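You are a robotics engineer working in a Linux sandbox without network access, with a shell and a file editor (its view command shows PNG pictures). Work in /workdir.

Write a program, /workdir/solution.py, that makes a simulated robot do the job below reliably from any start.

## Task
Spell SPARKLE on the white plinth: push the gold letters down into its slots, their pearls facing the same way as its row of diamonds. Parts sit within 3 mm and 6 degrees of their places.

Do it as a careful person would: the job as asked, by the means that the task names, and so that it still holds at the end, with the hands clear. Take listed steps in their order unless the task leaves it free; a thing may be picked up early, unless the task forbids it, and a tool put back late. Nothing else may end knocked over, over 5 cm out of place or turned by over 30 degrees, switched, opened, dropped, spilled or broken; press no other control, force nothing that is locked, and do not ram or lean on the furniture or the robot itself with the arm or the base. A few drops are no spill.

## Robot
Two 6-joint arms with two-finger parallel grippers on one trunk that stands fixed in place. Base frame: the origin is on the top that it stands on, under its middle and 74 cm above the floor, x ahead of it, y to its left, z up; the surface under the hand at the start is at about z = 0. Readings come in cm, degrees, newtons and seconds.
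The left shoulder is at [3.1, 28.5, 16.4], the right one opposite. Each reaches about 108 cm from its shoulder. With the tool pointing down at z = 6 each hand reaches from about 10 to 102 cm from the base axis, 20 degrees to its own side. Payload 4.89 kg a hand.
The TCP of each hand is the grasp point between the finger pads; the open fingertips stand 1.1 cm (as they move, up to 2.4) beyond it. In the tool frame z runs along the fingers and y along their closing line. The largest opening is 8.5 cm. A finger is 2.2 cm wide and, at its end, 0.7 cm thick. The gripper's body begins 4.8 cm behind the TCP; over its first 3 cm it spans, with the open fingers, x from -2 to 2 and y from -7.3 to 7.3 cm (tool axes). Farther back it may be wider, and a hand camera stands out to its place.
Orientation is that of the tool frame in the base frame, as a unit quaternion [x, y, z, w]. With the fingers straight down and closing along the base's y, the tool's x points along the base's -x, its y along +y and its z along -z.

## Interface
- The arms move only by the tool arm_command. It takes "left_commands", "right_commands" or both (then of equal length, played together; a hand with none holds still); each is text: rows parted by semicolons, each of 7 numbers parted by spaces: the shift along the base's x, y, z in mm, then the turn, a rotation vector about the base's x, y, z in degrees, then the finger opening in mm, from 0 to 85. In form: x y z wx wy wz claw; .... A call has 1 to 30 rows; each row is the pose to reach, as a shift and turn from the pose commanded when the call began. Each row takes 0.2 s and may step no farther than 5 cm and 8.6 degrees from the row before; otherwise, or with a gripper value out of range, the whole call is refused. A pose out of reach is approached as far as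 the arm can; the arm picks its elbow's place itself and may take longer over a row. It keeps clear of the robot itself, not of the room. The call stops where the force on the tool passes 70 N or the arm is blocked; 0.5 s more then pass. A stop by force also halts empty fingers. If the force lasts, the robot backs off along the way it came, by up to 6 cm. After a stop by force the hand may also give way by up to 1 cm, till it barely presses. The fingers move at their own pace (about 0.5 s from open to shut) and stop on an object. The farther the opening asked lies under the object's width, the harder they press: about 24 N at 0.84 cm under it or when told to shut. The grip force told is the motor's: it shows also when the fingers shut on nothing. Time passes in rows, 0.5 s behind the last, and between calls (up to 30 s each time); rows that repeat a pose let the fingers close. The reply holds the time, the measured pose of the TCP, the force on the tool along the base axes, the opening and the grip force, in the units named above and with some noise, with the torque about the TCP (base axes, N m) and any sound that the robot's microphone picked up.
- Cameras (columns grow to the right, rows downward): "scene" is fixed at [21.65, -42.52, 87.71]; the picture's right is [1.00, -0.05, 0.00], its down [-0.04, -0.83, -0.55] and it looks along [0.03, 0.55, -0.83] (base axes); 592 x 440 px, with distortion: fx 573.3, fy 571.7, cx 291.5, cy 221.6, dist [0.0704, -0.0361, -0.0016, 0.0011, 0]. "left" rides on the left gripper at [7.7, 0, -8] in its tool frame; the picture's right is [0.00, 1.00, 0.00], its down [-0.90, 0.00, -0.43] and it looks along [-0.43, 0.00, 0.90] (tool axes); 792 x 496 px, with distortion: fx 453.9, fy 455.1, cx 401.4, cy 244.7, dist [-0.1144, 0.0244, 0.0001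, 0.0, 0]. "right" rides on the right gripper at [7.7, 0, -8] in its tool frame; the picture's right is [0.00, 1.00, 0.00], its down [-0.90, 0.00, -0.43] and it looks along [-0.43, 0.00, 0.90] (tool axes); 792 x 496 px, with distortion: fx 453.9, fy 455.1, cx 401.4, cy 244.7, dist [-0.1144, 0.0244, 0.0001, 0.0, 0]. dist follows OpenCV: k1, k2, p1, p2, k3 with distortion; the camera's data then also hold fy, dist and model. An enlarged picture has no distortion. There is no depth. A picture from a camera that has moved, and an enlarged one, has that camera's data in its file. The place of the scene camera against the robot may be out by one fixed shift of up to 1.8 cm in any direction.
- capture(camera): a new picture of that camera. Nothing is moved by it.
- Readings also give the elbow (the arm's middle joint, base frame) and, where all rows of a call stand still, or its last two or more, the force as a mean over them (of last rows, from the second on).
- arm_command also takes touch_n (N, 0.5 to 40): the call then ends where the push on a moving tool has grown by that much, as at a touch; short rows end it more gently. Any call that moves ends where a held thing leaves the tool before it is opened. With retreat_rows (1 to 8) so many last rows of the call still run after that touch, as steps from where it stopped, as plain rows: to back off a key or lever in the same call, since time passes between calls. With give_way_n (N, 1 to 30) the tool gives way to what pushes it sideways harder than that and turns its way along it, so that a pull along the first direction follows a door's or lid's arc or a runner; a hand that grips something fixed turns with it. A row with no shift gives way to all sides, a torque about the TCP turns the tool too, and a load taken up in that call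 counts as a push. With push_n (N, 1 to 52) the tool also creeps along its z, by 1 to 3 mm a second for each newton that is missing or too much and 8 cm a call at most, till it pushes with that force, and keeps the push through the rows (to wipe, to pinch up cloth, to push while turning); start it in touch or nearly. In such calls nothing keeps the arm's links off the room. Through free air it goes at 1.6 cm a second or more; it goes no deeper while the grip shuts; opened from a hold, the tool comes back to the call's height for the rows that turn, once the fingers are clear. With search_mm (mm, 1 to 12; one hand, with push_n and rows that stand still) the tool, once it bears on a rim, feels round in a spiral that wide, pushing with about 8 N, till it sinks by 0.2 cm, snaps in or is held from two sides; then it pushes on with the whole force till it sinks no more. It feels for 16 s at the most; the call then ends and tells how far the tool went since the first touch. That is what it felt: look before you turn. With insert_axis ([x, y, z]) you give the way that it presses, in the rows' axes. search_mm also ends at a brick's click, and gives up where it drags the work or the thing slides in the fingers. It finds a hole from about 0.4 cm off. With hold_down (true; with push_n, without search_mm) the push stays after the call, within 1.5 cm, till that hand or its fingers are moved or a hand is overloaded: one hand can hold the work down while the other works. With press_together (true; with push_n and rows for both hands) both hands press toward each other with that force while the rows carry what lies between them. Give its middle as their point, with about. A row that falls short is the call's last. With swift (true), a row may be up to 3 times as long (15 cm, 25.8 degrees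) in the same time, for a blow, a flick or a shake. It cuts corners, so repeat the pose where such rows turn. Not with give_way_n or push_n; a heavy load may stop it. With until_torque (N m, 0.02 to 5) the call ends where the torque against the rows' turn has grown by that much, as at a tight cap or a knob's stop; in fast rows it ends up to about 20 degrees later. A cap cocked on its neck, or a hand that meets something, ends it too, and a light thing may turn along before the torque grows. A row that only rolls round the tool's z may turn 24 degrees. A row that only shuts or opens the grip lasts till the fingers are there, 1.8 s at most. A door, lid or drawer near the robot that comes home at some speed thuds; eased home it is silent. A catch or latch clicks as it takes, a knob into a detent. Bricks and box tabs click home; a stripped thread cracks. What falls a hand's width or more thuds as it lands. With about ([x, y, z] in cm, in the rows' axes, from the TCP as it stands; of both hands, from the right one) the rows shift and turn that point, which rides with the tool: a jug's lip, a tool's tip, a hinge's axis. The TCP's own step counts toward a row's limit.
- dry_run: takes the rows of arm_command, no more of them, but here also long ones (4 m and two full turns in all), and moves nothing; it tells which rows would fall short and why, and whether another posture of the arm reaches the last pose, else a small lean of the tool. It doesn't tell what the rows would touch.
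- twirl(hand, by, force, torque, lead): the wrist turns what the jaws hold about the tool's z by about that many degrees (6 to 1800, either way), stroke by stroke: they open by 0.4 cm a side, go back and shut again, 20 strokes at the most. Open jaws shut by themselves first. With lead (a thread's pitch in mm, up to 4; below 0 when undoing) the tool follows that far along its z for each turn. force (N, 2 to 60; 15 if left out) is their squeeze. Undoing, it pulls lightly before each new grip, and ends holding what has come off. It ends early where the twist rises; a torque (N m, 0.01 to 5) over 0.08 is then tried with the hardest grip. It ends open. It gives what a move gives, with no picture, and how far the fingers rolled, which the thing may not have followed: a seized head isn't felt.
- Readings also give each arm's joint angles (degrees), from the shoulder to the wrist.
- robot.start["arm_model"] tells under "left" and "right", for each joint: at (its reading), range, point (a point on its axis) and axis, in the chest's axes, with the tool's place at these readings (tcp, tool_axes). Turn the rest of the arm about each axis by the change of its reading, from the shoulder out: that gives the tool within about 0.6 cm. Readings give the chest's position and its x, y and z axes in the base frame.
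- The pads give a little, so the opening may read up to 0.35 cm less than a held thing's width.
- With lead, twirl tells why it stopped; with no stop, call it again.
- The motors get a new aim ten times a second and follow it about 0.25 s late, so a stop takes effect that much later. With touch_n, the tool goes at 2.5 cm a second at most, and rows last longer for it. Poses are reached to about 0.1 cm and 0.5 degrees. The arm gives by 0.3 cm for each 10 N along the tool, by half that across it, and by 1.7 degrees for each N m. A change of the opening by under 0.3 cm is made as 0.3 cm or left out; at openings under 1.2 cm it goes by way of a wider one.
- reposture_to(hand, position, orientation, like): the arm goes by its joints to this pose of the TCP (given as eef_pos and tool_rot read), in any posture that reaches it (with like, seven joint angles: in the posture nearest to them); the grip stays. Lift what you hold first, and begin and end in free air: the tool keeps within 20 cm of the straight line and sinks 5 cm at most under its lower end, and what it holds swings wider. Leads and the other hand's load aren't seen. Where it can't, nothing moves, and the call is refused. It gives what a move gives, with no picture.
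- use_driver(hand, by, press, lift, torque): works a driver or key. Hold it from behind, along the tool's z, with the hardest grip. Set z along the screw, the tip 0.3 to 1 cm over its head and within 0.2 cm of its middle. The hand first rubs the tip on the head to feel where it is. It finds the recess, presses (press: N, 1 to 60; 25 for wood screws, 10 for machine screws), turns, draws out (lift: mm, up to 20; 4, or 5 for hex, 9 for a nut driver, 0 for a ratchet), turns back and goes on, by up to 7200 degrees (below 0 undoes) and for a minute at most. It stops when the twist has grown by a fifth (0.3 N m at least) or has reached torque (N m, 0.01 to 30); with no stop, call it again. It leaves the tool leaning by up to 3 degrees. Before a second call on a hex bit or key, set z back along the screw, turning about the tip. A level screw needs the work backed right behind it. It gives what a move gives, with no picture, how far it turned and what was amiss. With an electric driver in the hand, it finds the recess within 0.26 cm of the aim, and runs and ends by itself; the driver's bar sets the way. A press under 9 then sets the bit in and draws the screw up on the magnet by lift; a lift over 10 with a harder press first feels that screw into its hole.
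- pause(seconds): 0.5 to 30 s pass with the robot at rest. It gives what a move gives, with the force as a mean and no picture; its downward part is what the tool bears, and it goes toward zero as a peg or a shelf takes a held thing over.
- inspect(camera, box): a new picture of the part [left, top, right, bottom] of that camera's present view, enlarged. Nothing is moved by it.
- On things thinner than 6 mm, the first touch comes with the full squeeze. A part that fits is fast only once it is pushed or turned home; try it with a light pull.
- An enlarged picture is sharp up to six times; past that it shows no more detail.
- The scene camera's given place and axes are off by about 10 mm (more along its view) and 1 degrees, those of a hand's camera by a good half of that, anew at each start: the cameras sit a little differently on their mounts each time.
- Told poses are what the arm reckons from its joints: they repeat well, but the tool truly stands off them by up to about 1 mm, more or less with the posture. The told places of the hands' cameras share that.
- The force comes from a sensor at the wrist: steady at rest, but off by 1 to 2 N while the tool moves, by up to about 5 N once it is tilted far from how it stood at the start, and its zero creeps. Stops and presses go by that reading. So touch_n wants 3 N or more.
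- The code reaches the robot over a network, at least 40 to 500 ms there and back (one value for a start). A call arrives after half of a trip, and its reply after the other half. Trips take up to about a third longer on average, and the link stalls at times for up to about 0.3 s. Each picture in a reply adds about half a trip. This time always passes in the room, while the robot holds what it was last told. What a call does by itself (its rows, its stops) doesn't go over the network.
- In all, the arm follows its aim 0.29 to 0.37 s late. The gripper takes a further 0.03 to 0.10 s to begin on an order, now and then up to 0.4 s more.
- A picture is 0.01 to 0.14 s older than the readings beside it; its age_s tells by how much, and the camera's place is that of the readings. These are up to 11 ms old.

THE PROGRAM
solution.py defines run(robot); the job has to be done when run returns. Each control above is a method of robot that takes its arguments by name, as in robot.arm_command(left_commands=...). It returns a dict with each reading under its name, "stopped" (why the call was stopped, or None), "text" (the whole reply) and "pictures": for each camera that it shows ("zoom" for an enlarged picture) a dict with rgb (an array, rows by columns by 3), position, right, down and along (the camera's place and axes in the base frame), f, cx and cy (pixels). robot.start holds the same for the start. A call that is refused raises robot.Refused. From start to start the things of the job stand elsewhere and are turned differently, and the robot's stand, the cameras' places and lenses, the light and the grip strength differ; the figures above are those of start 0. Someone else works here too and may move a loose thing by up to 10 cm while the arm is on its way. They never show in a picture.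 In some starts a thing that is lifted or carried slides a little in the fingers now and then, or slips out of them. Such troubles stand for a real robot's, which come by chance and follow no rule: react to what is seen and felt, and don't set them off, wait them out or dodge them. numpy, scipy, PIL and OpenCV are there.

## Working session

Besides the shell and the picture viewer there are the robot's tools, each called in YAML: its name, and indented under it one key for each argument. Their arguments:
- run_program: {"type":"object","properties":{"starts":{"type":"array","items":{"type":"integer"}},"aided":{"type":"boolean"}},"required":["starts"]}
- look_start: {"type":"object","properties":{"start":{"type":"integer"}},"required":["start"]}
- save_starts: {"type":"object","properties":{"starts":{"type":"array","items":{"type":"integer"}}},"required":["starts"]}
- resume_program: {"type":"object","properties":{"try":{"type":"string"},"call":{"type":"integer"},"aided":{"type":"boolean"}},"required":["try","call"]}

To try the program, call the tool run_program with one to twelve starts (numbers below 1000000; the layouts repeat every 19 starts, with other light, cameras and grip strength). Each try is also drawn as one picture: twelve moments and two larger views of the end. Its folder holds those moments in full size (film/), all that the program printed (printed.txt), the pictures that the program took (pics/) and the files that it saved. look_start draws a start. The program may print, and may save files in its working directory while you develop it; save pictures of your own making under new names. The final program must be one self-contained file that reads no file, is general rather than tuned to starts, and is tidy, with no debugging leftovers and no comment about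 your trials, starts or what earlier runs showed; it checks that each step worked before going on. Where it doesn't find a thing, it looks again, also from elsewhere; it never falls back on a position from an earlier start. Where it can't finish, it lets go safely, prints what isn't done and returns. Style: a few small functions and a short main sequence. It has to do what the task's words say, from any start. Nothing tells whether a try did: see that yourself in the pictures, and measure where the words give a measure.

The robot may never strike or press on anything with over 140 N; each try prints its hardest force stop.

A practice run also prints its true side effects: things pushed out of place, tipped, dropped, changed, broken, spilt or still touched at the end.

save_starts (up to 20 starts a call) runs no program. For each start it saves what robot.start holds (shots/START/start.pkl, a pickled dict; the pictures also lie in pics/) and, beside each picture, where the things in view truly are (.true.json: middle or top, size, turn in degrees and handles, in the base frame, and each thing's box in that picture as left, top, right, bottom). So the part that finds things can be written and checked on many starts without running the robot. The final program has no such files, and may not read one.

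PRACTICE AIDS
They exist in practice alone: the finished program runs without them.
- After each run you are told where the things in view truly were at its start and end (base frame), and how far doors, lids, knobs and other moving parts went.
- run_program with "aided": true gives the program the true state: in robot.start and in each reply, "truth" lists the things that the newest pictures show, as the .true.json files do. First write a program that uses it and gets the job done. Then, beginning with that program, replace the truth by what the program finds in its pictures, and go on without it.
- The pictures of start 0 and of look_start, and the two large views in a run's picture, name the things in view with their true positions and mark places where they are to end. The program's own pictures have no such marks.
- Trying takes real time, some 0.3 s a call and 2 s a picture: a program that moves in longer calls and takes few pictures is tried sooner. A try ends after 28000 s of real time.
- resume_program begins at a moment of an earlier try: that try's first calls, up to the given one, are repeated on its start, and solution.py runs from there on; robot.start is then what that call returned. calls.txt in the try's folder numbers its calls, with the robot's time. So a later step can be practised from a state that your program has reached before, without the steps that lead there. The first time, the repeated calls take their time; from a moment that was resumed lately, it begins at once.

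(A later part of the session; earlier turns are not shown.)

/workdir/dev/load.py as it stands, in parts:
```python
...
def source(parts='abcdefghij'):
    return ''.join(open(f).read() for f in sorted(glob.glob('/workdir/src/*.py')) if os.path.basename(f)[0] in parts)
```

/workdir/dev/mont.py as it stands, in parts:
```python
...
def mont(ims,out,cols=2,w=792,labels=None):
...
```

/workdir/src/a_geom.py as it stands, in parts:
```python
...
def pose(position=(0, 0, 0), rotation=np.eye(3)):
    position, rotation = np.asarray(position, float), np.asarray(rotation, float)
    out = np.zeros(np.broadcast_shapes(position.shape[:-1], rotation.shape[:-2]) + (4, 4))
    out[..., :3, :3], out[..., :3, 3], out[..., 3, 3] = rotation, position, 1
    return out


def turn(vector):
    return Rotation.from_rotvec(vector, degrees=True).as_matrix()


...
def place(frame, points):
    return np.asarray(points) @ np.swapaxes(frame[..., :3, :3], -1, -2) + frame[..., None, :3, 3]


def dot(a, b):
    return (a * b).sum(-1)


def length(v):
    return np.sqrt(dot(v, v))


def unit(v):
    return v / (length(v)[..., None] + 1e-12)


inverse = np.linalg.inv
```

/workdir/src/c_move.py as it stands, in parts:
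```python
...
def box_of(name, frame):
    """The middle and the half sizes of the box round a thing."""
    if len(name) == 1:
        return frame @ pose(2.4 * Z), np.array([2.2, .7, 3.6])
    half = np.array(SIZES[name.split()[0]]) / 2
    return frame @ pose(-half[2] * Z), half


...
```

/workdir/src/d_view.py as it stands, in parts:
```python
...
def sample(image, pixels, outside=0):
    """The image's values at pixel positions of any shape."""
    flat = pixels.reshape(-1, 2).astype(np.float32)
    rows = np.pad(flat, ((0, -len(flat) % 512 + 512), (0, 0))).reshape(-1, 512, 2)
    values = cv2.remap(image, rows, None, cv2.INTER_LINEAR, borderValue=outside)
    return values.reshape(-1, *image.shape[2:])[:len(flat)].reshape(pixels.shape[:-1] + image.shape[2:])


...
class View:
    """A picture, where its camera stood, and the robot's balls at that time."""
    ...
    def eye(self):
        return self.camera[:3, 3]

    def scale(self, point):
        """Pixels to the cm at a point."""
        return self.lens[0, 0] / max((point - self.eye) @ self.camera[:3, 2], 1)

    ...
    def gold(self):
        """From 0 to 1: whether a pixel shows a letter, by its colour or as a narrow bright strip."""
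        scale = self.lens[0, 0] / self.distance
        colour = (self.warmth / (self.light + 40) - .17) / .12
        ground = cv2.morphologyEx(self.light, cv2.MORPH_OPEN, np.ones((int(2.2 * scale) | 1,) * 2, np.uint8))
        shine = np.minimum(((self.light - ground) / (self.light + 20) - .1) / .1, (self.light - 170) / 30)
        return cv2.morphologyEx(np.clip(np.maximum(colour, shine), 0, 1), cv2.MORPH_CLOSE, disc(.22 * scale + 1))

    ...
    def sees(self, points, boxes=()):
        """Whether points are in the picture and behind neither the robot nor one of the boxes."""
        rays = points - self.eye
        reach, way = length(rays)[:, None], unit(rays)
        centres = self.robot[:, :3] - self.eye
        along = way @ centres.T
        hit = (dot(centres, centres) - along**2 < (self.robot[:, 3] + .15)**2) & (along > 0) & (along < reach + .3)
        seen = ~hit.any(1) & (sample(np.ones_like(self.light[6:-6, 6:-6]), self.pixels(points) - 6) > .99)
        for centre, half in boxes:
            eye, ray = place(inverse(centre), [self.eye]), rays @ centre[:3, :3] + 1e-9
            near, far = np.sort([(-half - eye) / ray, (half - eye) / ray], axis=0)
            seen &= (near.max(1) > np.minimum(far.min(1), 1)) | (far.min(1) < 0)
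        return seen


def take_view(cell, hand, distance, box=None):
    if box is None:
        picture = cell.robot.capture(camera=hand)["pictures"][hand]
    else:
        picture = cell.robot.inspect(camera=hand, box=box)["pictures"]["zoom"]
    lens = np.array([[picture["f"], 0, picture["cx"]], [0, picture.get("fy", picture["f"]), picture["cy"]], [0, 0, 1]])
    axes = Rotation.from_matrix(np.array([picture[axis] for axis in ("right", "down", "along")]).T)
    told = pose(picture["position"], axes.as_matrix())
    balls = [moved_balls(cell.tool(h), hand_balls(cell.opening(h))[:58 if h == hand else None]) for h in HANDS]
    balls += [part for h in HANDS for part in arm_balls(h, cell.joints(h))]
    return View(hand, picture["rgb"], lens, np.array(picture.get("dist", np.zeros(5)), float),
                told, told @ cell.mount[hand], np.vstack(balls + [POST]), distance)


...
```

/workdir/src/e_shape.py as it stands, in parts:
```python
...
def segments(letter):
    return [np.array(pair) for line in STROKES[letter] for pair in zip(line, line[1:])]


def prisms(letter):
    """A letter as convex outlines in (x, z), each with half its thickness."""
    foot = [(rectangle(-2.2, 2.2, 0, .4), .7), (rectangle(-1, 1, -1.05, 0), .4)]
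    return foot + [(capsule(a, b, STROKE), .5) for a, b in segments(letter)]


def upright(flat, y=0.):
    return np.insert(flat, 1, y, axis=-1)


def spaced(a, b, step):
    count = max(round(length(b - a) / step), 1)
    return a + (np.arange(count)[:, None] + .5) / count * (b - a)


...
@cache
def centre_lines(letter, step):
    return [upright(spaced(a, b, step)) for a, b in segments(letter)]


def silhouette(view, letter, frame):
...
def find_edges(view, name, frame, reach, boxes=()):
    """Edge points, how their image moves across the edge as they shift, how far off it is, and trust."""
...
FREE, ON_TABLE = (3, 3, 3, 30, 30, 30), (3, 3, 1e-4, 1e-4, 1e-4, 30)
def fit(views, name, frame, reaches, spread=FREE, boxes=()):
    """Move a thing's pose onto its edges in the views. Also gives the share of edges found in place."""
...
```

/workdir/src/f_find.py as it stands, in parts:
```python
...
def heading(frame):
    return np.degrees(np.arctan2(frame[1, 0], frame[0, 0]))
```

```bash
cd /workdir && cat dev/load.py dev/mont.py dev/util.py dev/t_cal.py dev/x_collect.py dev/walls.py
```

```text
import pickle,sys,glob,time,os
sys.path.insert(0,'/workdir/dev')
from mont import mont
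def source(parts='abcdefghij'):
    return ''.join(open(f).read() for f in sorted(glob.glob('/workdir/src/*.py')) if os.path.basename(f)[0] in parts)
import sys,cv2,numpy as np
def mont(ims,out,cols=2,w=792,labels=None):
    h=max(int(i.shape[0]*w/i.shape[1]) for i in ims); h=min(h,int(w*1.0))
    cells=[]
    for k,i in enumerate(ims):
        s=min(w/i.shape[1],h/i.shape[0]); j=cv2.resize(i,None,fx=s,fy=s,interpolation=cv2.INTER_AREA if s<1 else cv2.INTER_CUBIC) if abs(s-1)>1e-3 else i
        c=np.zeros((h,w,3),np.uint8); j=j[:h,:w]; c[:j.shape[0],:j.shape[1]]=j if j.ndim==3 else j[...,None]
        if labels: cv2.putText(c,str(labels[k]),(4,18),0,.55,(0,255,0),1,cv2.LINE_AA)
        cells.append(c)
    while len(cells)%cols: cells.append(np.zeros_like(cells[0]))
    cv2.imwrite(out,np.vstack([np.hstack(cells[r:r+cols]) for r in range(0,len(cells),cols)]))
if __name__=='__main__':
    cols,w=int(sys.argv[1]),int(sys.argv[2]); fs=sys.argv[3:]
    mont([cv2.imread(f) for f in fs],'/workdir/v/m.png',cols,w,[f.split('/')[-1] for f in fs])
import pickle,numpy as np,cv2,sys,json
from scipy.spatial.transform import Rotation as Rot
from mont import mont
def proj(p,P):
    R=np.array([p['right'],p['down'],p['along']]); c=(P-p['position'])@R.T
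    x=c[...,:2]/np.maximum(c[...,2:],1e-3); r=(x**2).sum(-1,keepdims=True); d=p.get('dist',[0,0])
    uv=x*(1+d[0]*r+d[1]*r*r)*[p['f'],p.get('fy',p['f'])]+[p['cx'],p['cy']]; uv[r[...,0]>1.6]=-9
    return uv
def rect(p,o,ex,ey,xr,yr,s,grid=1,gamma=1):
    X,Y=np.meshgrid(np.arange(xr[0],xr[1],1/s),np.arange(yr[1],yr[0],-1/s))
    uv=proj(p,np.array(o)+X[...,None]*np.array(ex)+Y[...,None]*np.array(ey)).astype('f4')
    im=cv2.remap(p['rgb'],uv[...,0],uv[...,1],cv2.INTER_CUBIC)[:,:,::-1].copy()
    im=(255*(im/255.)**gamma).astype('u1')
    if grid:
        for x in np.arange(np.ceil(xr[0]),xr[1],grid): im[::3,int(round((x-xr[0])*s))]=(0,0,255) if x else (0,255,0)
        for y in np.arange(np.floor(yr[1]),yr[0],-grid): im[int(round((yr[1]-y)*s)),::3]=(0,0,255) if y else (0,255,0)
    return im
from load import *
exec(source('abcdef'))
def loadrun(d):
    L=pickle.load(open(d+'/log.pkl','rb')); out=[]
    for tag,v,tr in L:
        v=View(**v); v.distance={'survey':48,'cal':30,'side':24,'sidez':24}.get(tag[0],22); out.append((tag,v,tr))
    return out
def draw(view,name,frame,im=None,z=1):
    im=view.rgb[:,:,::-1].copy() if im is None else im
    p,g,m,t=find_edges(view,name,frame,.15)
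    for (u,v),tt in zip(view.pixels(p),t): im[int(round(v)),int(round(u))]=(0,255,0) if tt>.5 else (0,0,255)
    return im
if __name__=='__main__':
  ims=[]
  for d in sorted(glob.glob('/workdir/runs/'+sys.argv[1]+'*')):
    L=loadrun(d); t0=time.time()
    sv=[v for t,v,_ in L if t[0]=='survey']
    sc,P=match_block(plan_view(sv,2.8),'plinth',np.arange(0,180,3)); tr=L[9][2]
    print(d[-8:],'plinth %.2f'%sc,P[:2,3].round(1),heading(P).round(),tr['plinth']['centre'],tr['plinth']['yaw'],'%.1fs'%(time.time()-t0))
    M={}
    for h in HANDS:
        vs=[v for t,v,_ in L if t[0]=='cal' and v.hand==h]; tru=[x['plinth'] for t,v,x in L if t[0]=='cal' and v.hand==h][-1]
        fr=[spot_plinth(v,heading(P)+np.arange(-6,7,3),FREE) for v in vs]
        m,pl,res=calibrate(vs,[f for f,_ in fr]); M[h]=m
        print('  ',h,[round(s,2) for _,s in fr],'mount',m[:3,3].round(2),Rotation.from_matrix(m[:3,:3]).as_rotvec(degrees=True).round(2),'plinth',pl[:2,3].round(2),heading(pl).round(2),tru['centre'],'res %.2f'%res,'%.1fs'%(time.time()-t0))
        for v in vs:
            v.camera=v.told@m; f,s=fit([v],'plinth',pl,(.3,.1),ON_TABLE); print('       ',(f[:2,3]-pl[:2,3]).round(3),round(heading(f)-heading(pl),2),round(s,2),end='')
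        print(); ims.append(draw(vs[-1],'plinth',pl))
    for v in sv: v.camera=v.told@M[v.hand]
    print('   stands',[(f[:2,3].round(2),heading(f).round(1)) for f in find_stands(sv)],[(tr[k]['centre'],tr[k]['yaw']) for k in tr if 'stand' in k])
    pickle.dump(M,open(d+'/mount.pkl','wb'))
  mont(ims[:4],'/workdir/v/m.png',2,792)
import pickle,time
LOG=[];TRUTH={}
class Spy:
    def __init__(s,r): s.r=r; s.start=r.start
    def __getattr__(s,n):
        def f(**k):
            out=getattr(s.r,n)(**k)
            for t in out.get('truth',[]):
                nm=t['name'][5].upper() if t['name'].startswith('gold') else ('plinth' if 'plinth' in t['name'] else 'stand %d'%(t['centre'][1]>15))
                if nm in TRUTH and TRUTH[nm]['centre']!=t['centre']: print('MOVED',nm,TRUTH[nm]['centre'],t['centre'],n)
                TRUTH[nm]=t
            return out
        return f
def keep(tag,f):
    try: v=f()
    except Trouble as e: print(tag,'TROUBLE',e); return
    LOG.append((tag,dict(v.__dict__),dict(TRUTH))); return v
def run(robot):
    cell=Cell(Spy(robot),robot.start); cell.things['clutter']=pose([35,15,9]); t0=time.process_time()
    for h,y in (('right',-20),('right',0),('left',25),('left',45),('left',62)):
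        for az in (0,180):
            keep(('survey',),lambda:look(cell,[h],[32,y,0],48,towards(bearing(az,72))))
    for n,t in TRUTH.items():
        c=np.array(t['centre']); R=turn(t['yaw']*Z)
        cell.things[n]=pose(c+(-2.4 if len(n)==1 else t['size'][2]/2)*Z,R)
    P=cell.things['plinth']
    for h in HANDS:
        for k,(az,el,ro) in enumerate(((0,88,0),(90,58,120),(210,58,240),(330,58,60))):
            keep(('cal',),lambda:look(cell,[h],P[:3,3],30,towards(bearing(az,el)),bearing(ro,0)))
    for s in (1,-1):
        v=keep(('side',s),lambda:look(cell,HANDS,P[:3,3]-1.4*Z+s*3.5*P[:3,1],24,towards(unit(s*P[:3,1]+.6*Z))))
        if v: keep(('sidez',s),lambda:take_view(cell,v.hand,[300,185,500,305]))
    del cell.things['clutter']
    for n in 'SPARKLET':
        if n not in TRUTH: print('missing',n); continue
        t=TRUTH[n]; c=np.array(t['centre']); seen=[]
        for k in range(3):
            def dis(s):
                d=np.abs(s[:,2]-(.99 if k==0 else .75))*4
                for a in seen: d=d+np.maximum(0,s@a-.55)*5
                return d
            v=keep(('near',n),lambda:look(cell,HANDS if k==0 or not v else [v.hand],c,22,dis))
            if v:
                seen.append(unit(v.camera[:3,3]-c))
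                if k==0 and t['centre'][2]<1: keep(('zoom',n),lambda:take_view(cell,v.hand,[230,140,570,350]))
    print('cpu',time.process_time()-t0,len(LOG))
    pickle.dump(LOG,open('log.pkl','wb'))
import pickle,numpy as np,cv2,sys
sys.path.insert(0,'dev'); from mont import mont
def proj(p,P):
    R=np.array([p['right'],p['down'],p['along']]); c=(P-p['position'])@R.T
    x=c[...,:2]/np.maximum(c[...,2:],1e-3); r=(x**2).sum(-1,keepdims=True); d=p['dist']
    uv=x*(1+d[0]*r+d[1]*r*r)*[p['f'],p['fy']]+[p['cx'],p['cy']]; uv[r[...,0]>1.6]=-9
    return uv
ims=[]
for i in [0,3,5,9,15,16]:
    d=pickle.load(open(f'shots/{i}/start.pkl','rb'))
    X,Y=np.meshgrid(np.arange(85,-25,-.4),np.arange(130,-85,-.4),indexing='ij'); P=np.stack([X,Y,0*X],-1)
    out=np.zeros(X.shape+(3,),np.uint8)
    for c in ['scene','left','right']:
        p=d['pictures'][c]; uv=proj(p,P).astype('f4'); im=cv2.remap(p['rgb'],uv[...,0],uv[...,1],1)
        m=(im.sum(-1)>0)&((c=='scene')|(uv[...,1]<400)); out[m]=im[m]
    for x in range(-20,81,10): out[int((85-x)/.4),::4]=(255,0,0) if x else (0,255,0)
    for y in range(-80,121,10): out[::4,int((130-y)/.4)]=(255,0,0) if y else (0,255,0)
    ims.append(out[:,:,::-1])
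mont(ims,'v/m.png',2,780,[0,3,5,9,15,16])
for i in range(19):
    d=pickle.load(open(f'shots/{i}/start.pkl','rb')); p=d['pictures']['right']
    X,Y=np.meshgrid(np.arange(40,90,.25),np.arange(-80,0,.25),indexing='ij'); uv=proj(p,np.stack([X,Y,0*X],-1)).astype('f4')
    im=cv2.remap(cv2.GaussianBlur(p['rgb'],(0,0),1.5),uv[...,0],uv[...,1],1).astype(float)+1; s=(im[...,0]-im[...,2])/im.sum(-1)
    j=int((p['position'][1]+80)*4); a=s[:,j]; gx=a[4:]-a[:-4]
    k=int((60-40)*4); b=s[k,:]; ok=im[k,:,0]>1; gy=(b[:-4]-b[4:])*ok[:-4]
    print(i,'wall x',40+.25*(np.argmax(gx[:170])+2),'wall y',-80+.25*(np.argmax(gy)+2),round(gy.max(),2))
```

```bash
cd /workdir && cat dev/basic.py dev/shape0.py dev/ev0.py dev/side0.py; ls runs/007_start2 runs/007_start2/* | head -40; cat shots/0/pics/000_scene.true.json | head -60; cat runs/007_start18/printed.txt
```

```text
import numpy as np, cv2, pickle, time
from scipy.spatial.transform import Rotation as Rot
def pose(p,R):
    T=np.eye(4);T[:3,:3]=R;T[:3,3]=p;return T
def rv(v): return Rot.from_rotvec(v,degrees=True).as_matrix()
DOWN=np.diag([-1.,1,-1])
CAM=pose([7.7,0,-8],np.array([[0,1,0],[-.903,0,-.43],[-.43,0,.903]]).T)
class B:
    def __init__(s,robot):
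        s.r=robot; s.last=robot.start; s.cmd={h:s.T(h) for h in('left','right')}; s.claw={'left':85,'right':85}; s.log=[]
    def T(s,h): return pose(s.last[h+'_eef_pos'],Rot.from_quat(s.last[h+'_tool_rot']).as_matrix())
    def go(s,h,T,claw=None,step=4.,**kw):
        if claw is not None: s.claw[h]=claw
        while True:
            A=s.cmd[h]; d=T[:3,3]-A[:3,3]; w=Rot.from_matrix(T[:3,:3]@A[:3,:3].T).as_rotvec(degrees=True)
            n=int(max(1,np.ceil(np.linalg.norm(d)/step),np.ceil(np.linalg.norm(w)/8)))
            m=min(n,28); ks=list(range(1,m+1))+([] if kw else [m,m])
            rows='; '.join(' '.join('%.2f'%x for x in [*(d*10*k/n),*(w*k/n),s.claw[h]]) for k in ks)
            s.last=s.r.arm_command(**{h+'_commands':rows},**kw)
            s.cmd[h]=pose(A[:3,3]+d*m/n,rv(w*m/n)@A[:3,:3])
            e=np.linalg.norm(s.T(h)[:3,3]-s.cmd[h][:3,3])
            print(h,'t',s.last['t'],'pos',s.last[h+'_eef_pos'],'err %.2f'%e,s.last['stopped'],'F',s.last[h+'_contact_force'],'open',s.last[h+'_opening'],s.last[h+'_grasp_force'],'q',s.last[h+'_joint angles'],list(s.last['pictures']))
            if s.last['stopped'] or e>.6:
                print(s.last["text"].split("taken")[-1]); s.cmd[h]=s.T(h); return False
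            if m==n: return True
    def cam_at(s,target,dist,az,el,roll=0):
        "tool pose with the camera looking at target; az: heading of the view, el: degrees below level"
        R=rv([0,0,az])@rv([0,el-64.5,0])@DOWN@CAM[:3,:3]@rv([0,0,roll])
        return pose(np.array(target)-dist*R[:,2],R)@np.linalg.inv(CAM)
    def snap(s,cam,name,box=None):
        r=s.r.capture(camera=cam) if box is None else s.r.inspect(camera=cam,box=box)
        p=r['pictures'][cam if box is None else 'zoom']
        s.log.append(dict(name=name,cam=cam,box=box,pic=p,read={k:v for k,v in r.items() if k!='pictures'}))
        cv2.imwrite(name+'.png',p['rgb'][:,:,::-1]); return r
    def done(s): pickle.dump(s.log,open('log.pkl','wb'))
from load import *
exec(source('abcd'))
ims=[];lab=[]
for d in sorted(glob.glob('/workdir/runs/007*')):
    for tag,v,tr in pickle.load(open(d+'/log.pkl','rb')):
        if tag[0]!='zoom': continue
        v=View(**v); t=tr[tag[1]]; c=np.array(t['centre']); c[2]=1.2
        up=t['tilt']==92
        R=turn(t['yaw']*Z); ex=R@X; ez=np.cross(Z,ex)*(1 if up else -1)
        a,b=np.meshgrid(np.arange(-3.5,3.5,1/50),np.arange(5,-5,-1/50))
        uv=v.pixels(c+a[...,None]*ex+b[...,None]*ez).astype('f4')
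        ims.append(cv2.remap(v.rgb,uv[...,0],uv[...,1],2)[:,:,::-1]); lab.append(d[-2:]+tag[1]+v.hand)
n=len(ims); 
while len(ims)%6: ims.append(ims[0]*0)
ims=[cv2.putText(cv2.resize(i,None,fx=.75,fy=.75,interpolation=3),(lab+['']*6)[k],(3,15),0,.5,(0,255,0)) for k,i in enumerate(ims)]
cv2.imwrite('/workdir/v/m.png',np.vstack([np.hstack(ims[k:k+6]) for k in range(0,len(ims),6)]))
from load import *
exec(source('abcd'))
def gold(rgb):
    im=cv2.GaussianBlur(rgb.astype('f4'),(0,0),.8)+6
    warm=(im[...,0]+im[...,1])/2-im[...,2]; warm/=im.max(-1)
    br=im.max(-1)
    grey=np.median(warm[:300][br[:300]>60])
    g=np.clip((warm-grey-.12)/.12,0,1)
    return g,grey,br
ims=[];lab=[];rng=np.random.default_rng(int(sys.argv[1]))
for d in sorted(glob.glob('/workdir/runs/007*')):
    L=pickle.load(open(d+'/log.pkl','rb'))
    for kind,n in (('survey',1),('near',2)):
        c=[e for e in L if e[0][0]==kind]
        for k in rng.choice(len(c),n,replace=False):
            v=View(**c[k][1]); g,grey,br=gold(v.rgb)
            mn=v.rgb.min(-1); 
            o=np.dstack([(br>np.percentile(br,99.9)*.95)*255,g*255,g*255]).astype('u1')
            ims+= [v.rgb[:,:,::-1],o]; lab+=['%s %s'%(d[-2:],c[k][0]),'%.2f %d'%(grey,br.max())]
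mont(ims,'/workdir/v/m.png',4,480,lab)
from load import *
exec(source('abcd'))
ims=[];lab=[]
for d in sorted(glob.glob('/workdir/runs/007*')):
    for tag,v,tr in pickle.load(open(d+'/log.pkl','rb')):
        if tag[0]!='sidez': continue
        ims.append(v['rgb'][:,:,::-1]); lab.append(d[-2:]+str(tag))
mont(ims,'/workdir/v/m.png',2,700,lab)
runs/007_start2/calls.txt
runs/007_start2/film.png
runs/007_start2/log.pkl
runs/007_start2/mount.pkl
runs/007_start2/printed.txt
runs/007_start2/solution.py

runs/007_start2:
calls.txt
film
film.png
log.pkl
mount.pkl
pics
printed.txt
solution.py

runs/007_start2/film:
00_0s.png
01_14s.png
02_36s.png
03_46s.png
04_69s.png
05_86s.png
06_104s.png
07_119s.png
08_144s.png
09_162s.png
10_192s.png
11_212s.png

runs/007_start2/pics:
000_left.json
000_left.png
000_right.json
000_right.png
000_scene.json
000_scene.png
002_right.json
002_right.png
{"time_s": 0.0, "things": [{"name": "white plinth", "centre": [23.1, 14.7, 1.4], "size": [36.0, 7.0, 2.8], "yaw": -168.0, "tilt": 0, "foot_top_z": [0.0, 2.8], "box": [186, 183, 390, 263]}, {"name": "gold s-shaped letter", "centre": [31.5, -15.3, 4.4], "size": [4.4, 1.4, 7.2], "yaw": -90.0, "tilt": 0, "foot_top_z": [0.9, 8.0], "box": [347, 358, 361, 396]}, {"name": "gold p-shaped letter", "centre": [22.5, -16.9, 4.4], "size": [4.4, 1.4, 7.2], "yaw": -90.0, "tilt": 0, "foot_top_z": [0.9, 8.0], "box": [288, 369, 300, 410]}, {"name": "gold a-shaped letter", "centre": [22.0, 50.8, 4.4], "size": [4.4, 1.4, 7.2], "yaw": -90.0, "tilt": 0, "foot_top_z": [0.9, 8.0], "box": [271, 57, 279, 87]}, {"name": "gold r-shaped letter", "centre": [11.9, -8.6, 0.6], "size": [4.4, 1.4, 7.2], "yaw": 86.0, "tilt": 92, "foot_top_z": [-0.2, 1.5], "box": [200, 333, 248, 364]}, {"name": "gold k-shaped letter", "centre": [31.0, 52.3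, 4.4], "size": [4.4, 1.4, 7.2], "yaw": -90.0, "tilt": 0, "foot_top_z": [0.9, 8.0], "box": [313, 47, 322, 82]}, {"name": "gold l-shaped letter", "centre": [19.0, -3.7, 3.6], "size": [4.4, 1.4, 7.2], "yaw": -2.0, "tilt": 0, "foot_top_z": [0.0, 7.2], "box": [255, 297, 282, 321]}, {"name": "gold e-shaped letter", "centre": [25.4, 37.2, 2.1], "size": [4.4, 1.4, 7.2], "yaw": -157.0, "tilt": 94, "foot_top_z": [-0.3, 4.5], "box": [277, 114, 312, 141]}, {"name": "letter stand", "centre": [27.0, -12.5, 1.0], "size": [15.6, 16.0, 2.0], "yaw": -90.0, "tilt": 0, "foot_top_z": [0.0, 2.1], "box": [269, 316, 380, 423]}]}('cal',) TROUBLE the left arm has no free way
('cal',) TROUBLE the left arm has no free way
('near', 'A') TROUBLE the right arm stopped on its way: None
cpu 12.270560951 46
```

View /workdir/start0/pics/000_scene.png

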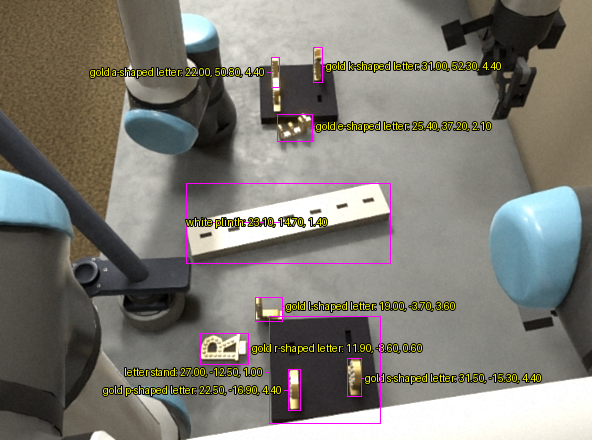

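```bash
cd /workdir/dev && cat > t_gold.py <<'E'
from load import *
exec(source('abcdef'))
def loadrun(d):
    L=pickle.load(open(d+'/log.pkl','rb')); out=[]; M=pickle.load(open(d+'/mount.pkl','rb'))
    for tag,v,tr in L:
        v=View(**v); v.distance={'survey':48,'cal':30,'side':24,'sidez':24}.get(tag[0],22); v.camera=v.told@M[v.hand]
        if tag[0] in('near','zoom'): v.distance=length(v.eye-tr[tag[1]]['centre'])
        out.append((tag,v,tr))
    return out
if __name__=='__main__':
  ims=[];lab=[];rng=np.random.default_rng(int(sys.argv[1]))
  for d in sorted(glob.glob('/workdir/runs/007*')):
    L=loadrun(d)
    c=[e for e in L if e[0][0]=='near']
    for k in rng.choice(len(c),3,replace=False):
        v=c[k][1]; s=np.s_[130:360,270:530]
        ims+= [v.rgb[s][:,:,::-1],(v.gold[s]*255).astype('u1')]; lab+=['%s %s'%(d[-2:],c[k][0][1]),'']
  mont(ims,'/workdir/v/m.png',6,300,lab)
E
python3 t_gold.py 1
```

```text
(no output)
```

View /workdir/v/m.png

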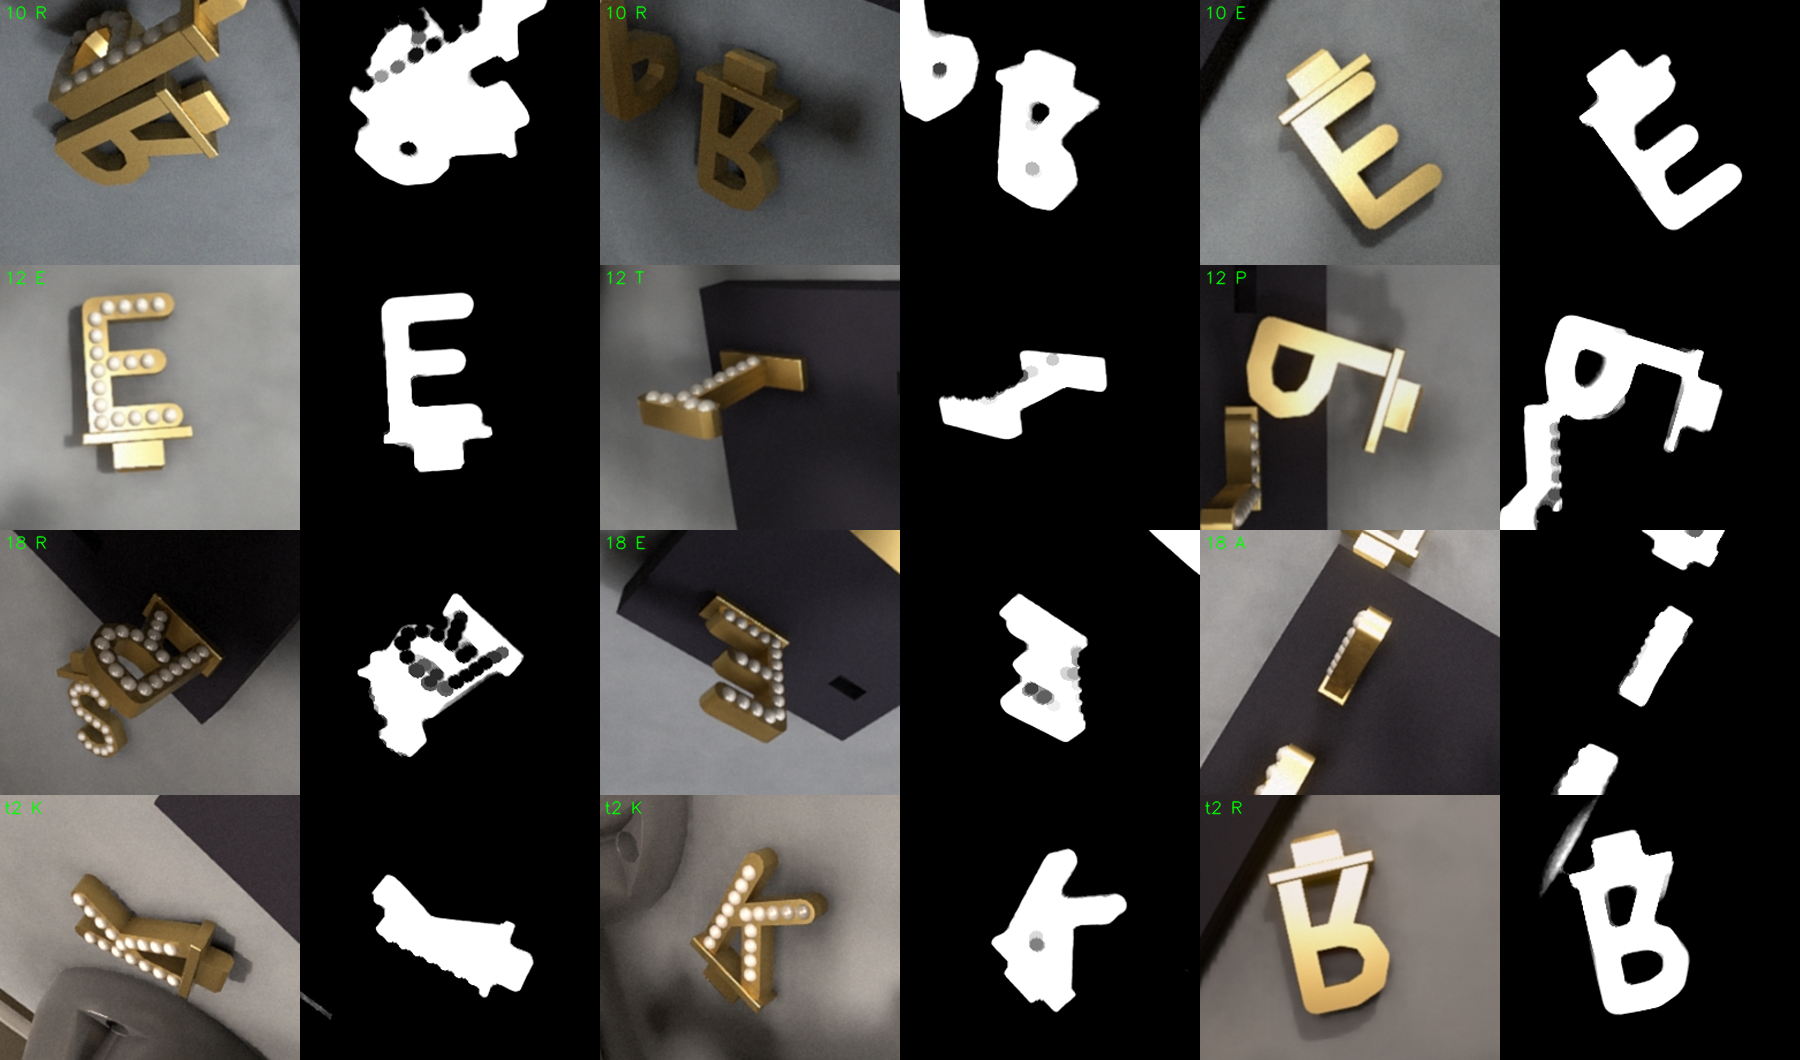

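```bash
cd /workdir && python3 - <<'E'
import re
s=open('src/e_shape.py').read()
s=s.replace('''@cache
def centre_lines(letter, step):
    return [upright(spaced(a, b, step)) for a, b in segments(letter)]
''','''@cache
def letter_core(letter):
    """Points along the middle of a letter's strokes and of its bar."""
    return upright(np.vstack([spaced(a, b, .9) for a, b in segments(letter) + [np.array([(-2.3, .2), (2.3, .2)])]]))


@cache
def letter_map(letter):
    """The distance from a letter's outline, on a half-millimetre grid that begins at (-6, -5)."""
    outside = np.ones((300, 240), np.uint8)
    for outline, _ in prisms(letter):
        cv2.fillConvexPoly(outside, np.round(20 * (outline + [6, 5])).astype(np.int32), 0)
    return cv2.distanceTransform(outside, cv2.DIST_L2, cv2.DIST_MASK_PRECISE) / 20


def letter_gap(letter, points):
    """How far points, given in a letter's frame, are from it."""
    flat = points[..., ::2] + [6, 5]
    within = np.clip(flat, 0, [11.9, 14.9])
    column, row = np.moveaxis((20 * within + .5).astype(int), -1, 0)
    return np.hypot(letter_map(letter)[row, column] + length(flat - within), np.maximum(np.abs(points[..., 1]) - .7, 0))
''')
open('src/e_shape.py','w').write(s)
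E
cat > src/g_letters.py <<'E'
# ---------------------------------------------------------------- finding the letters

ATTITUDES = Rotation.random(3000, random_state=0).as_matrix()


def blocks(things):
    return [box_of(name, frame) for name, frame in things.items() if len(name) > 1]


def gold_at(views, points, things):
    """How surely each point is gold in all the views that show it."""
    total, count = np.zeros((2, len(points)))
    for view in views:
        pixels = view.pixels(points)
        seen = (sample(view.free, pixels) > .99) & ~hidden(view.eye, points, blocks(things))
        total, count = total + seen * sample(view.gold, pixels), count + seen
    return np.where(count > 1, 1 - (count - total) / np.sqrt(count + 1e-9), 0)


def unexplained(points, things):
    """Whether points lie clear of all known letters."""
    gaps = [letter_gap(name, place(inverse(frame), points)) for name, frame in things.items() if len(name) == 1]
    return np.min(gaps + [np.ones(len(points))], 0) > .6


def settle(core, rotations, centres, pull):
    """One step of many poses of a set of points, each point drawn by the pull where it is."""
    arms = core @ np.swapaxes(rotations, 1, 2)
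    pulls = pull(arms + centres[:, None])
    torque = np.cross(core, pulls @ rotations).sum(1)
    twist = torque @ inverse(dot(core, core).sum() * np.eye(3) - core.T @ core)
    return rotations @ turn(np.degrees(1.6 * twist)), centres + 1.6 * pulls.mean(1), dot(pulls, pulls).mean(1)


def guess_letters(views, spot, things, letters):
    """Letters and poses that fill the gold round a spot, best first."""
    step = .25
    grid = np.stack(np.meshgrid(*[np.arange(-28, 29) * step] * 3, indexing="ij"), -1) + spot
    points = grid.reshape(-1, 3)
    solid = ((gold_at(views, points, things) > .6) & (points[:, 2] > 0)).reshape(grid.shape[:3])
    body = grid[solid & (length(grid - spot) < 6)]
    body = body[unexplained(body, things)]
    if len(body) < 100:
        return []
    depth = step * (ndimage.distance_transform_edt(~solid) - ndimage.distance_transform_edt(solid)) + .45
    slope = unit(np.stack(np.gradient(ndimage.gaussian_filter(depth, 1)), -1))
    pulls = (-np.clip(depth, 0, 1.5)[..., None] * slope).reshape(-1, 3)

    def pull(at):
        return pulls[np.clip(((at - points[0]) / step + .5).astype(int), 0, 56) @ [57 * 57, 57, 1]]

    body = body[np.linspace(0, len(body) - 1, 120).astype(int)]
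    near = cdist(body, body) < np.linspace(3, 7, 6).repeat(20).reshape(6, 20).T.reshape(-1, 1)
    seeds, guesses = near @ body / near.sum(1)[:, None], []
    for letter in letters:
        middle = letter_core(letter).mean(0)
        rotations, centres = ATTITUDES, np.resize(seeds, (len(ATTITUDES), 3))
        for rounds, keep in ((4, 500), (8, 60), (20, 60)):
            for _ in range(rounds):
                rotations, centres, strain = settle(letter_core(letter) - middle, rotations, centres, pull)
            cover = np.exp(-2 * letter_gap(letter, (body - centres[:, None]) @ rotations + middle)).mean(1)
            scores = cover * np.exp(-6 * strain)
            best = np.argsort(-scores)[:keep]
            rotations, centres, scores = rotations[best], centres[best], scores[best]
        for k, frame in enumerate(pose(centres, rotations) @ pose(-middle)):
            if k == 0 or (dot(rotations[:k], rotations[k]).sum(1) < 2.9).all():
                guesses.append((scores[k], letter, frame))
    return sorted(guesses, key=lambda guess: -guess[0])
E
python3 - <<'E'
s=open('/workdir/src/d_view.py').read()
old=s[s.index('        for centre, half in boxes:\n            eye, ray'):s.index('def take_view')]
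s=s.replace(old,'''        return seen & ~hidden(self.eye, points, boxes)


def hidden(eye, points, boxes):
    behind = np.zeros(len(points), bool)
    for centre, half in boxes:
        origin, ray = place(inverse(centre), [eye]), (points - eye) @ centre[:3, :3] + 1e-9
        a, b = (-half - origin) / ray, (half - origin) / ray
        enters, leaves = np.minimum(a, b).max(1), np.maximum(a, b).min(1)
        behind |= (enters < np.minimum(leaves, 1)) & (leaves > 0)
    return behind


''')
open('/workdir/src/d_view.py','w').write(s)
E
cat > dev/t_rec.py <<'E'
from load import *
exec(source('abcdefg'))
exec(open('/workdir/dev/t_gold.py').read().split("exec(source('abcdef'))")[1].split("if __name__")[0])
def truth_blocks(tr):
    return {n:pose(np.array(t['centre'])+t['size'][2]/2*Z,turn(t['yaw']*Z)) for n,t in tr.items() if len(n)>1}
def overlay(view,letter,frame,r=5.5,out=300):
    c=view.pixels(box_of(letter,frame)[0][:3,3]); s=out/(2*r*view.scale(frame[:3,3]))
    M=np.array([[s,0,out/2-s*c[0]],[0,s,out/2-s*c[1]]]); im=cv2.warpAffine(view.rgb[:,:,::-1],M,(out,out),flags=cv2.INTER_CUBIC)
    p,g,m,t=find_edges(view,letter,frame,.1)
    for (u,v),tt,mm in zip(view.pixels(p)@M[:,:2].T+M[:,2],t,m): cv2.circle(im,(int(u),int(v)),1,(0,255,0) if tt>.5 and abs(mm)<1.5 else (255,0,255),-1)
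    return im
if __name__=='__main__':
  ims=[];lab=[]
  for d in sorted(glob.glob('/workdir/runs/'+sys.argv[1]+'*')):
    L=loadrun(d)
    for n in 'SPARKLET':
        e=[x for x in L if x[0]==('near',n)]
        if len(e)<2: continue
        vs=[x[1] for x in e]; tr=e[-1][2]; th=truth_blocks(tr); c=np.array(tr[n]['centre']); t0=time.time()
        G=guess_letters(vs,c+np.random.randn(3)*.5,th,'SPARKLET'); t1=time.time()
        R=[]
        for s,l,f in G[:6]:
            f2,sh=fit(vs,l,f,(.5,.3,.2,.1),FREE,blocks(th)); R.append((sh,s,l,f2))
        best=max(R,key=lambda r:r[0]); f=best[3]
        print(d[-2:],n,len(vs),' '.join('%s %.2f/%.2f'%(l,s,sh) for sh,s,l,_ in R),'| off',(box_of(n,f)[0][:3,3]-c).round(2),'yaw %.1f %.0f'%(heading(f),tr[n]['yaw']),'%.1f %.1fs'%(t1-t0,time.time()-t1))
        ims.append(overlay(vs[0],best[2],f,out=236)); lab.append(d[-2:]+n+best[2])
  mont(ims,'/workdir/v/m.png',8,236,lab)
E
cd dev && python3 t_rec.py 007
```

```text
10 S 3 S 0.84/0.95 R 0.66/0.63 E 0.65/0.52 E 0.63/0.55 P 0.62/0.62 L 0.61/0.30 | off [-0.01 -0.    0.01] yaw -42.2 -42 1.0 0.2s
10 P 3 P 0.62/0.93 E 0.60/0.73 K 0.53/0.54 S 0.53/0.68 R 0.51/0.89 S 0.49/0.52 | off [-0.01 -0.01 -0.04] yaw -174.0 -173 1.1 0.2s
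10 A 3 A 0.80/0.87 A 0.80/0.85 L 0.77/0.63 S 0.62/0.53 S 0.58/0.46 K 0.56/0.53 | off [0.04 0.   0.09] yaw 8.1 8 1.1 0.2s
10 R 3 R 0.61/0.87 P 0.57/0.79 E 0.55/0.64 K 0.51/0.62 E 0.45/0.54 S 0.44/0.49 | off [0.09 0.02 0.02] yaw 92.0 92 1.4 0.2s
10 K 3 K 0.81/0.79 A 0.72/0.49 A 0.72/0.45 L 0.65/0.34 S 0.63/0.21 S 0.63/0.27 | off [-0.1  -0.02 -0.05] yaw 174.0 174 1.2 0.2s
10 L 3 L 0.89/0.88 A 0.39/0.76 A 0.39/0.61 S 0.25/0.35 E 0.25/0.60 T 0.25/0.42 | off [ 0.06 -0.06  0.12] yaw -90.3 -90 1.2 0.2s
10 E 3 E 0.89/0.93 L 0.70/0.82 T 0.67/0.28 T 0.66/0.28 P 0.65/0.63 S 0.63/0.42 | off [-0.11 -0.06 -0.02] yaw 65.4 66 1.3 0.2s
10 T 3 T 0.81/0.94 T 0.81/0.94 L 0.62/0.52 L 0.60/0.49 L 0.59/0.47 S 0.50/0.41 | off [-0.07 -0.    0.09] yaw -90.4 -90 1.4 0.2s
12 S 3 S 0.81/0.89 E 0.64/0.52 P 0.59/0.56 R 0.57/0.52 E 0.56/0.47 L 0.51/0.22 | off [-0.06  0.01 -0.01] yaw 74.2 75 1.4 0.2s
12 P 3 P 0.71/0.86 E 0.60/0.33 L 0.53/0.29 L 0.47/0.29 A 0.42/0.33 S 0.42/0.24 | off [ 0.05  0.05 -0.11] yaw 73.2 73 1.5 0.3s
12 A 3 A 0.72/0.69 A 0.72/0.70 A 0.70/0.68 S 0.67/0.25 R 0.66/0.26 S 0.66/0.34 | off [-0.08  0.02  0.35] yaw 2.2 -177 1.5 0.2s
12 R 3 R 0.83/0.89 P 0.76/0.83 E 0.66/0.68 K 0.62/0.66 A 0.61/0.50 A 0.60/0.43 | off [-0.02 -0.12 -0.08] yaw -8.7 -8 1.4 0.3s
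12 K 3 K 0.85/0.91 A 0.82/0.73 A 0.81/0.76 E 0.80/0.78 L 0.77/0.47 S 0.76/0.49 | off [ 0.08 -0.04  0.05] yaw -89.7 -90 1.5 0.2s
12 L 3 S 0.63/0.32 L 0.59/0.44 L 0.58/0.29 L 0.58/0.33 P 0.58/0.32 E 0.55/0.33 | off [-0.44 -1.   -0.51] yaw 100.3 -89 1.5 0.2s
12 E 3 E 0.82/0.97 L 0.65/0.65 L 0.60/0.81 S 0.56/0.50 P 0.47/0.65 R 0.46/0.65 | off [-0.01 -0.03  0.01] yaw 94.7 94 1.5 0.2s
12 T 3 T 0.90/0.82 T 0.90/0.75 L 0.74/0.47 E 0.69/0.58 K 0.63/0.49 S 0.63/0.38 | off [0.04 0.1  0.11] yaw 89.8 -90 1.5 0.2s
18 S 3 S 0.88/0.90 E 0.65/0.47 L 0.59/0.33 P 0.57/0.61 R 0.57/0.60 E 0.56/0.44 | off [ 0.   -0.03  0.1 ] yaw -51.0 -50 1.4 0.3s
18 P 3 E 0.85/0.74 P 0.85/0.91 A 0.81/0.63 A 0.81/0.63 K 0.80/0.56 S 0.79/0.71 | off [-0.03  0.   -0.02] yaw -90.2 -90 1.3 0.2s
18 A 2 A 0.85/0.92 A 0.85/0.91 L 0.72/0.60 L 0.72/0.57 S 0.66/0.44 S 0.61/0.50 | off [ 0.03 -0.03  0.23] yaw -88.0 -90 1.3 0.2s
18 R 3 E 0.74/0.65 P 0.72/0.77 T 0.67/0.54 T 0.67/0.53 S 0.63/0.58 S 0.63/0.65 | off [-0.05 -0.05  0.15] yaw -91.0 -90 1.5 0.3s
18 K 3 K 0.88/0.92 A 0.71/0.60 L 0.65/0.75 A 0.62/0.60 L 0.62/0.34 E 0.53/0.63 | off [-0.14 -0.03 -0.02] yaw -177.9 -178 1.6 0.3s
18 L 3 L 0.87/0.92 T 0.45/0.29 T 0.45/0.31 A 0.41/0.34 A 0.40/0.33 S 0.40/0.31 | off [-0.02 -0.1   0.05] yaw 93.7 95 1.4 0.2s
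18 E 3 E 0.86/0.89 S 0.85/0.64 K 0.85/0.67 R 0.84/0.65 S 0.83/0.46 R 0.81/0.70 | off [-0.04 -0.08  0.03] yaw -90.0 -90 1.4 0.3s
18 T 3 T 0.82/0.87 T 0.82/0.86 L 0.68/0.48 E 0.64/0.56 K 0.56/0.48 E 0.54/0.52 | off [-0.05 -0.05  0.06] yaw -89.1 -90 1.4 0.2s
t2 S 3 S 0.86/0.87 R 0.67/0.54 E 0.65/0.48 L 0.64/0.26 P 0.63/0.55 E 0.58/0.54 | off [-0.09 -0.14 -0.04] yaw -7.2 -8 1.3 0.2s
t2 P 3 P 0.84/0.97 L 0.56/0.69 E 0.53/0.78 K 0.48/0.39 T 0.46/0.39 E 0.46/0.37 | off [-0.16 -0.09  0.01] yaw -57.5 -58 1.3 0.2s
t2 A 3 A 0.86/0.87 A 0.85/0.87 L 0.67/0.44 K 0.58/0.40 E 0.52/0.36 S 0.51/0.36 | off [-0.02  0.07 -0.  ] yaw -104.4 76 1.3 0.2s
t2 R 3 R 0.76/0.87 E 0.72/0.66 P 0.70/0.79 S 0.68/0.49 S 0.68/0.44 A 0.64/0.36 | off [-0.02 -0.11 -0.02] yaw 43.3 43 1.3 0.2s
t2 K 3 K 0.65/0.95 A 0.59/0.42 A 0.57/0.48 A 0.54/0.40 A 0.54/0.44 L 0.53/0.28 | off [-0.04  0.16  0.13] yaw 31.0 32 1.4 0.2s
t2 L 3 L 0.88/0.94 S 0.45/0.35 A 0.39/0.43 A 0.39/0.48 E 0.39/0.33 A 0.38/0.31 | off [-0.13  0.01 -0.03] yaw -94.1 -95 1.4 0.2s
t2 E 3 E 0.88/0.91 K 0.87/0.78 R 0.86/0.72 S 0.85/0.69 A 0.82/0.68 A 0.82/0.69 | off [-0.09  0.07  0.17] yaw -90.3 -90 1.4 0.3s
t2 T 3 T 0.84/0.87 T 0.84/0.88 E 0.78/0.40 K 0.74/0.50 L 0.72/0.43 E 0.71/0.60 | off [0.03 0.11 0.18] yaw 88.8 -90 1.5 0.2s
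```

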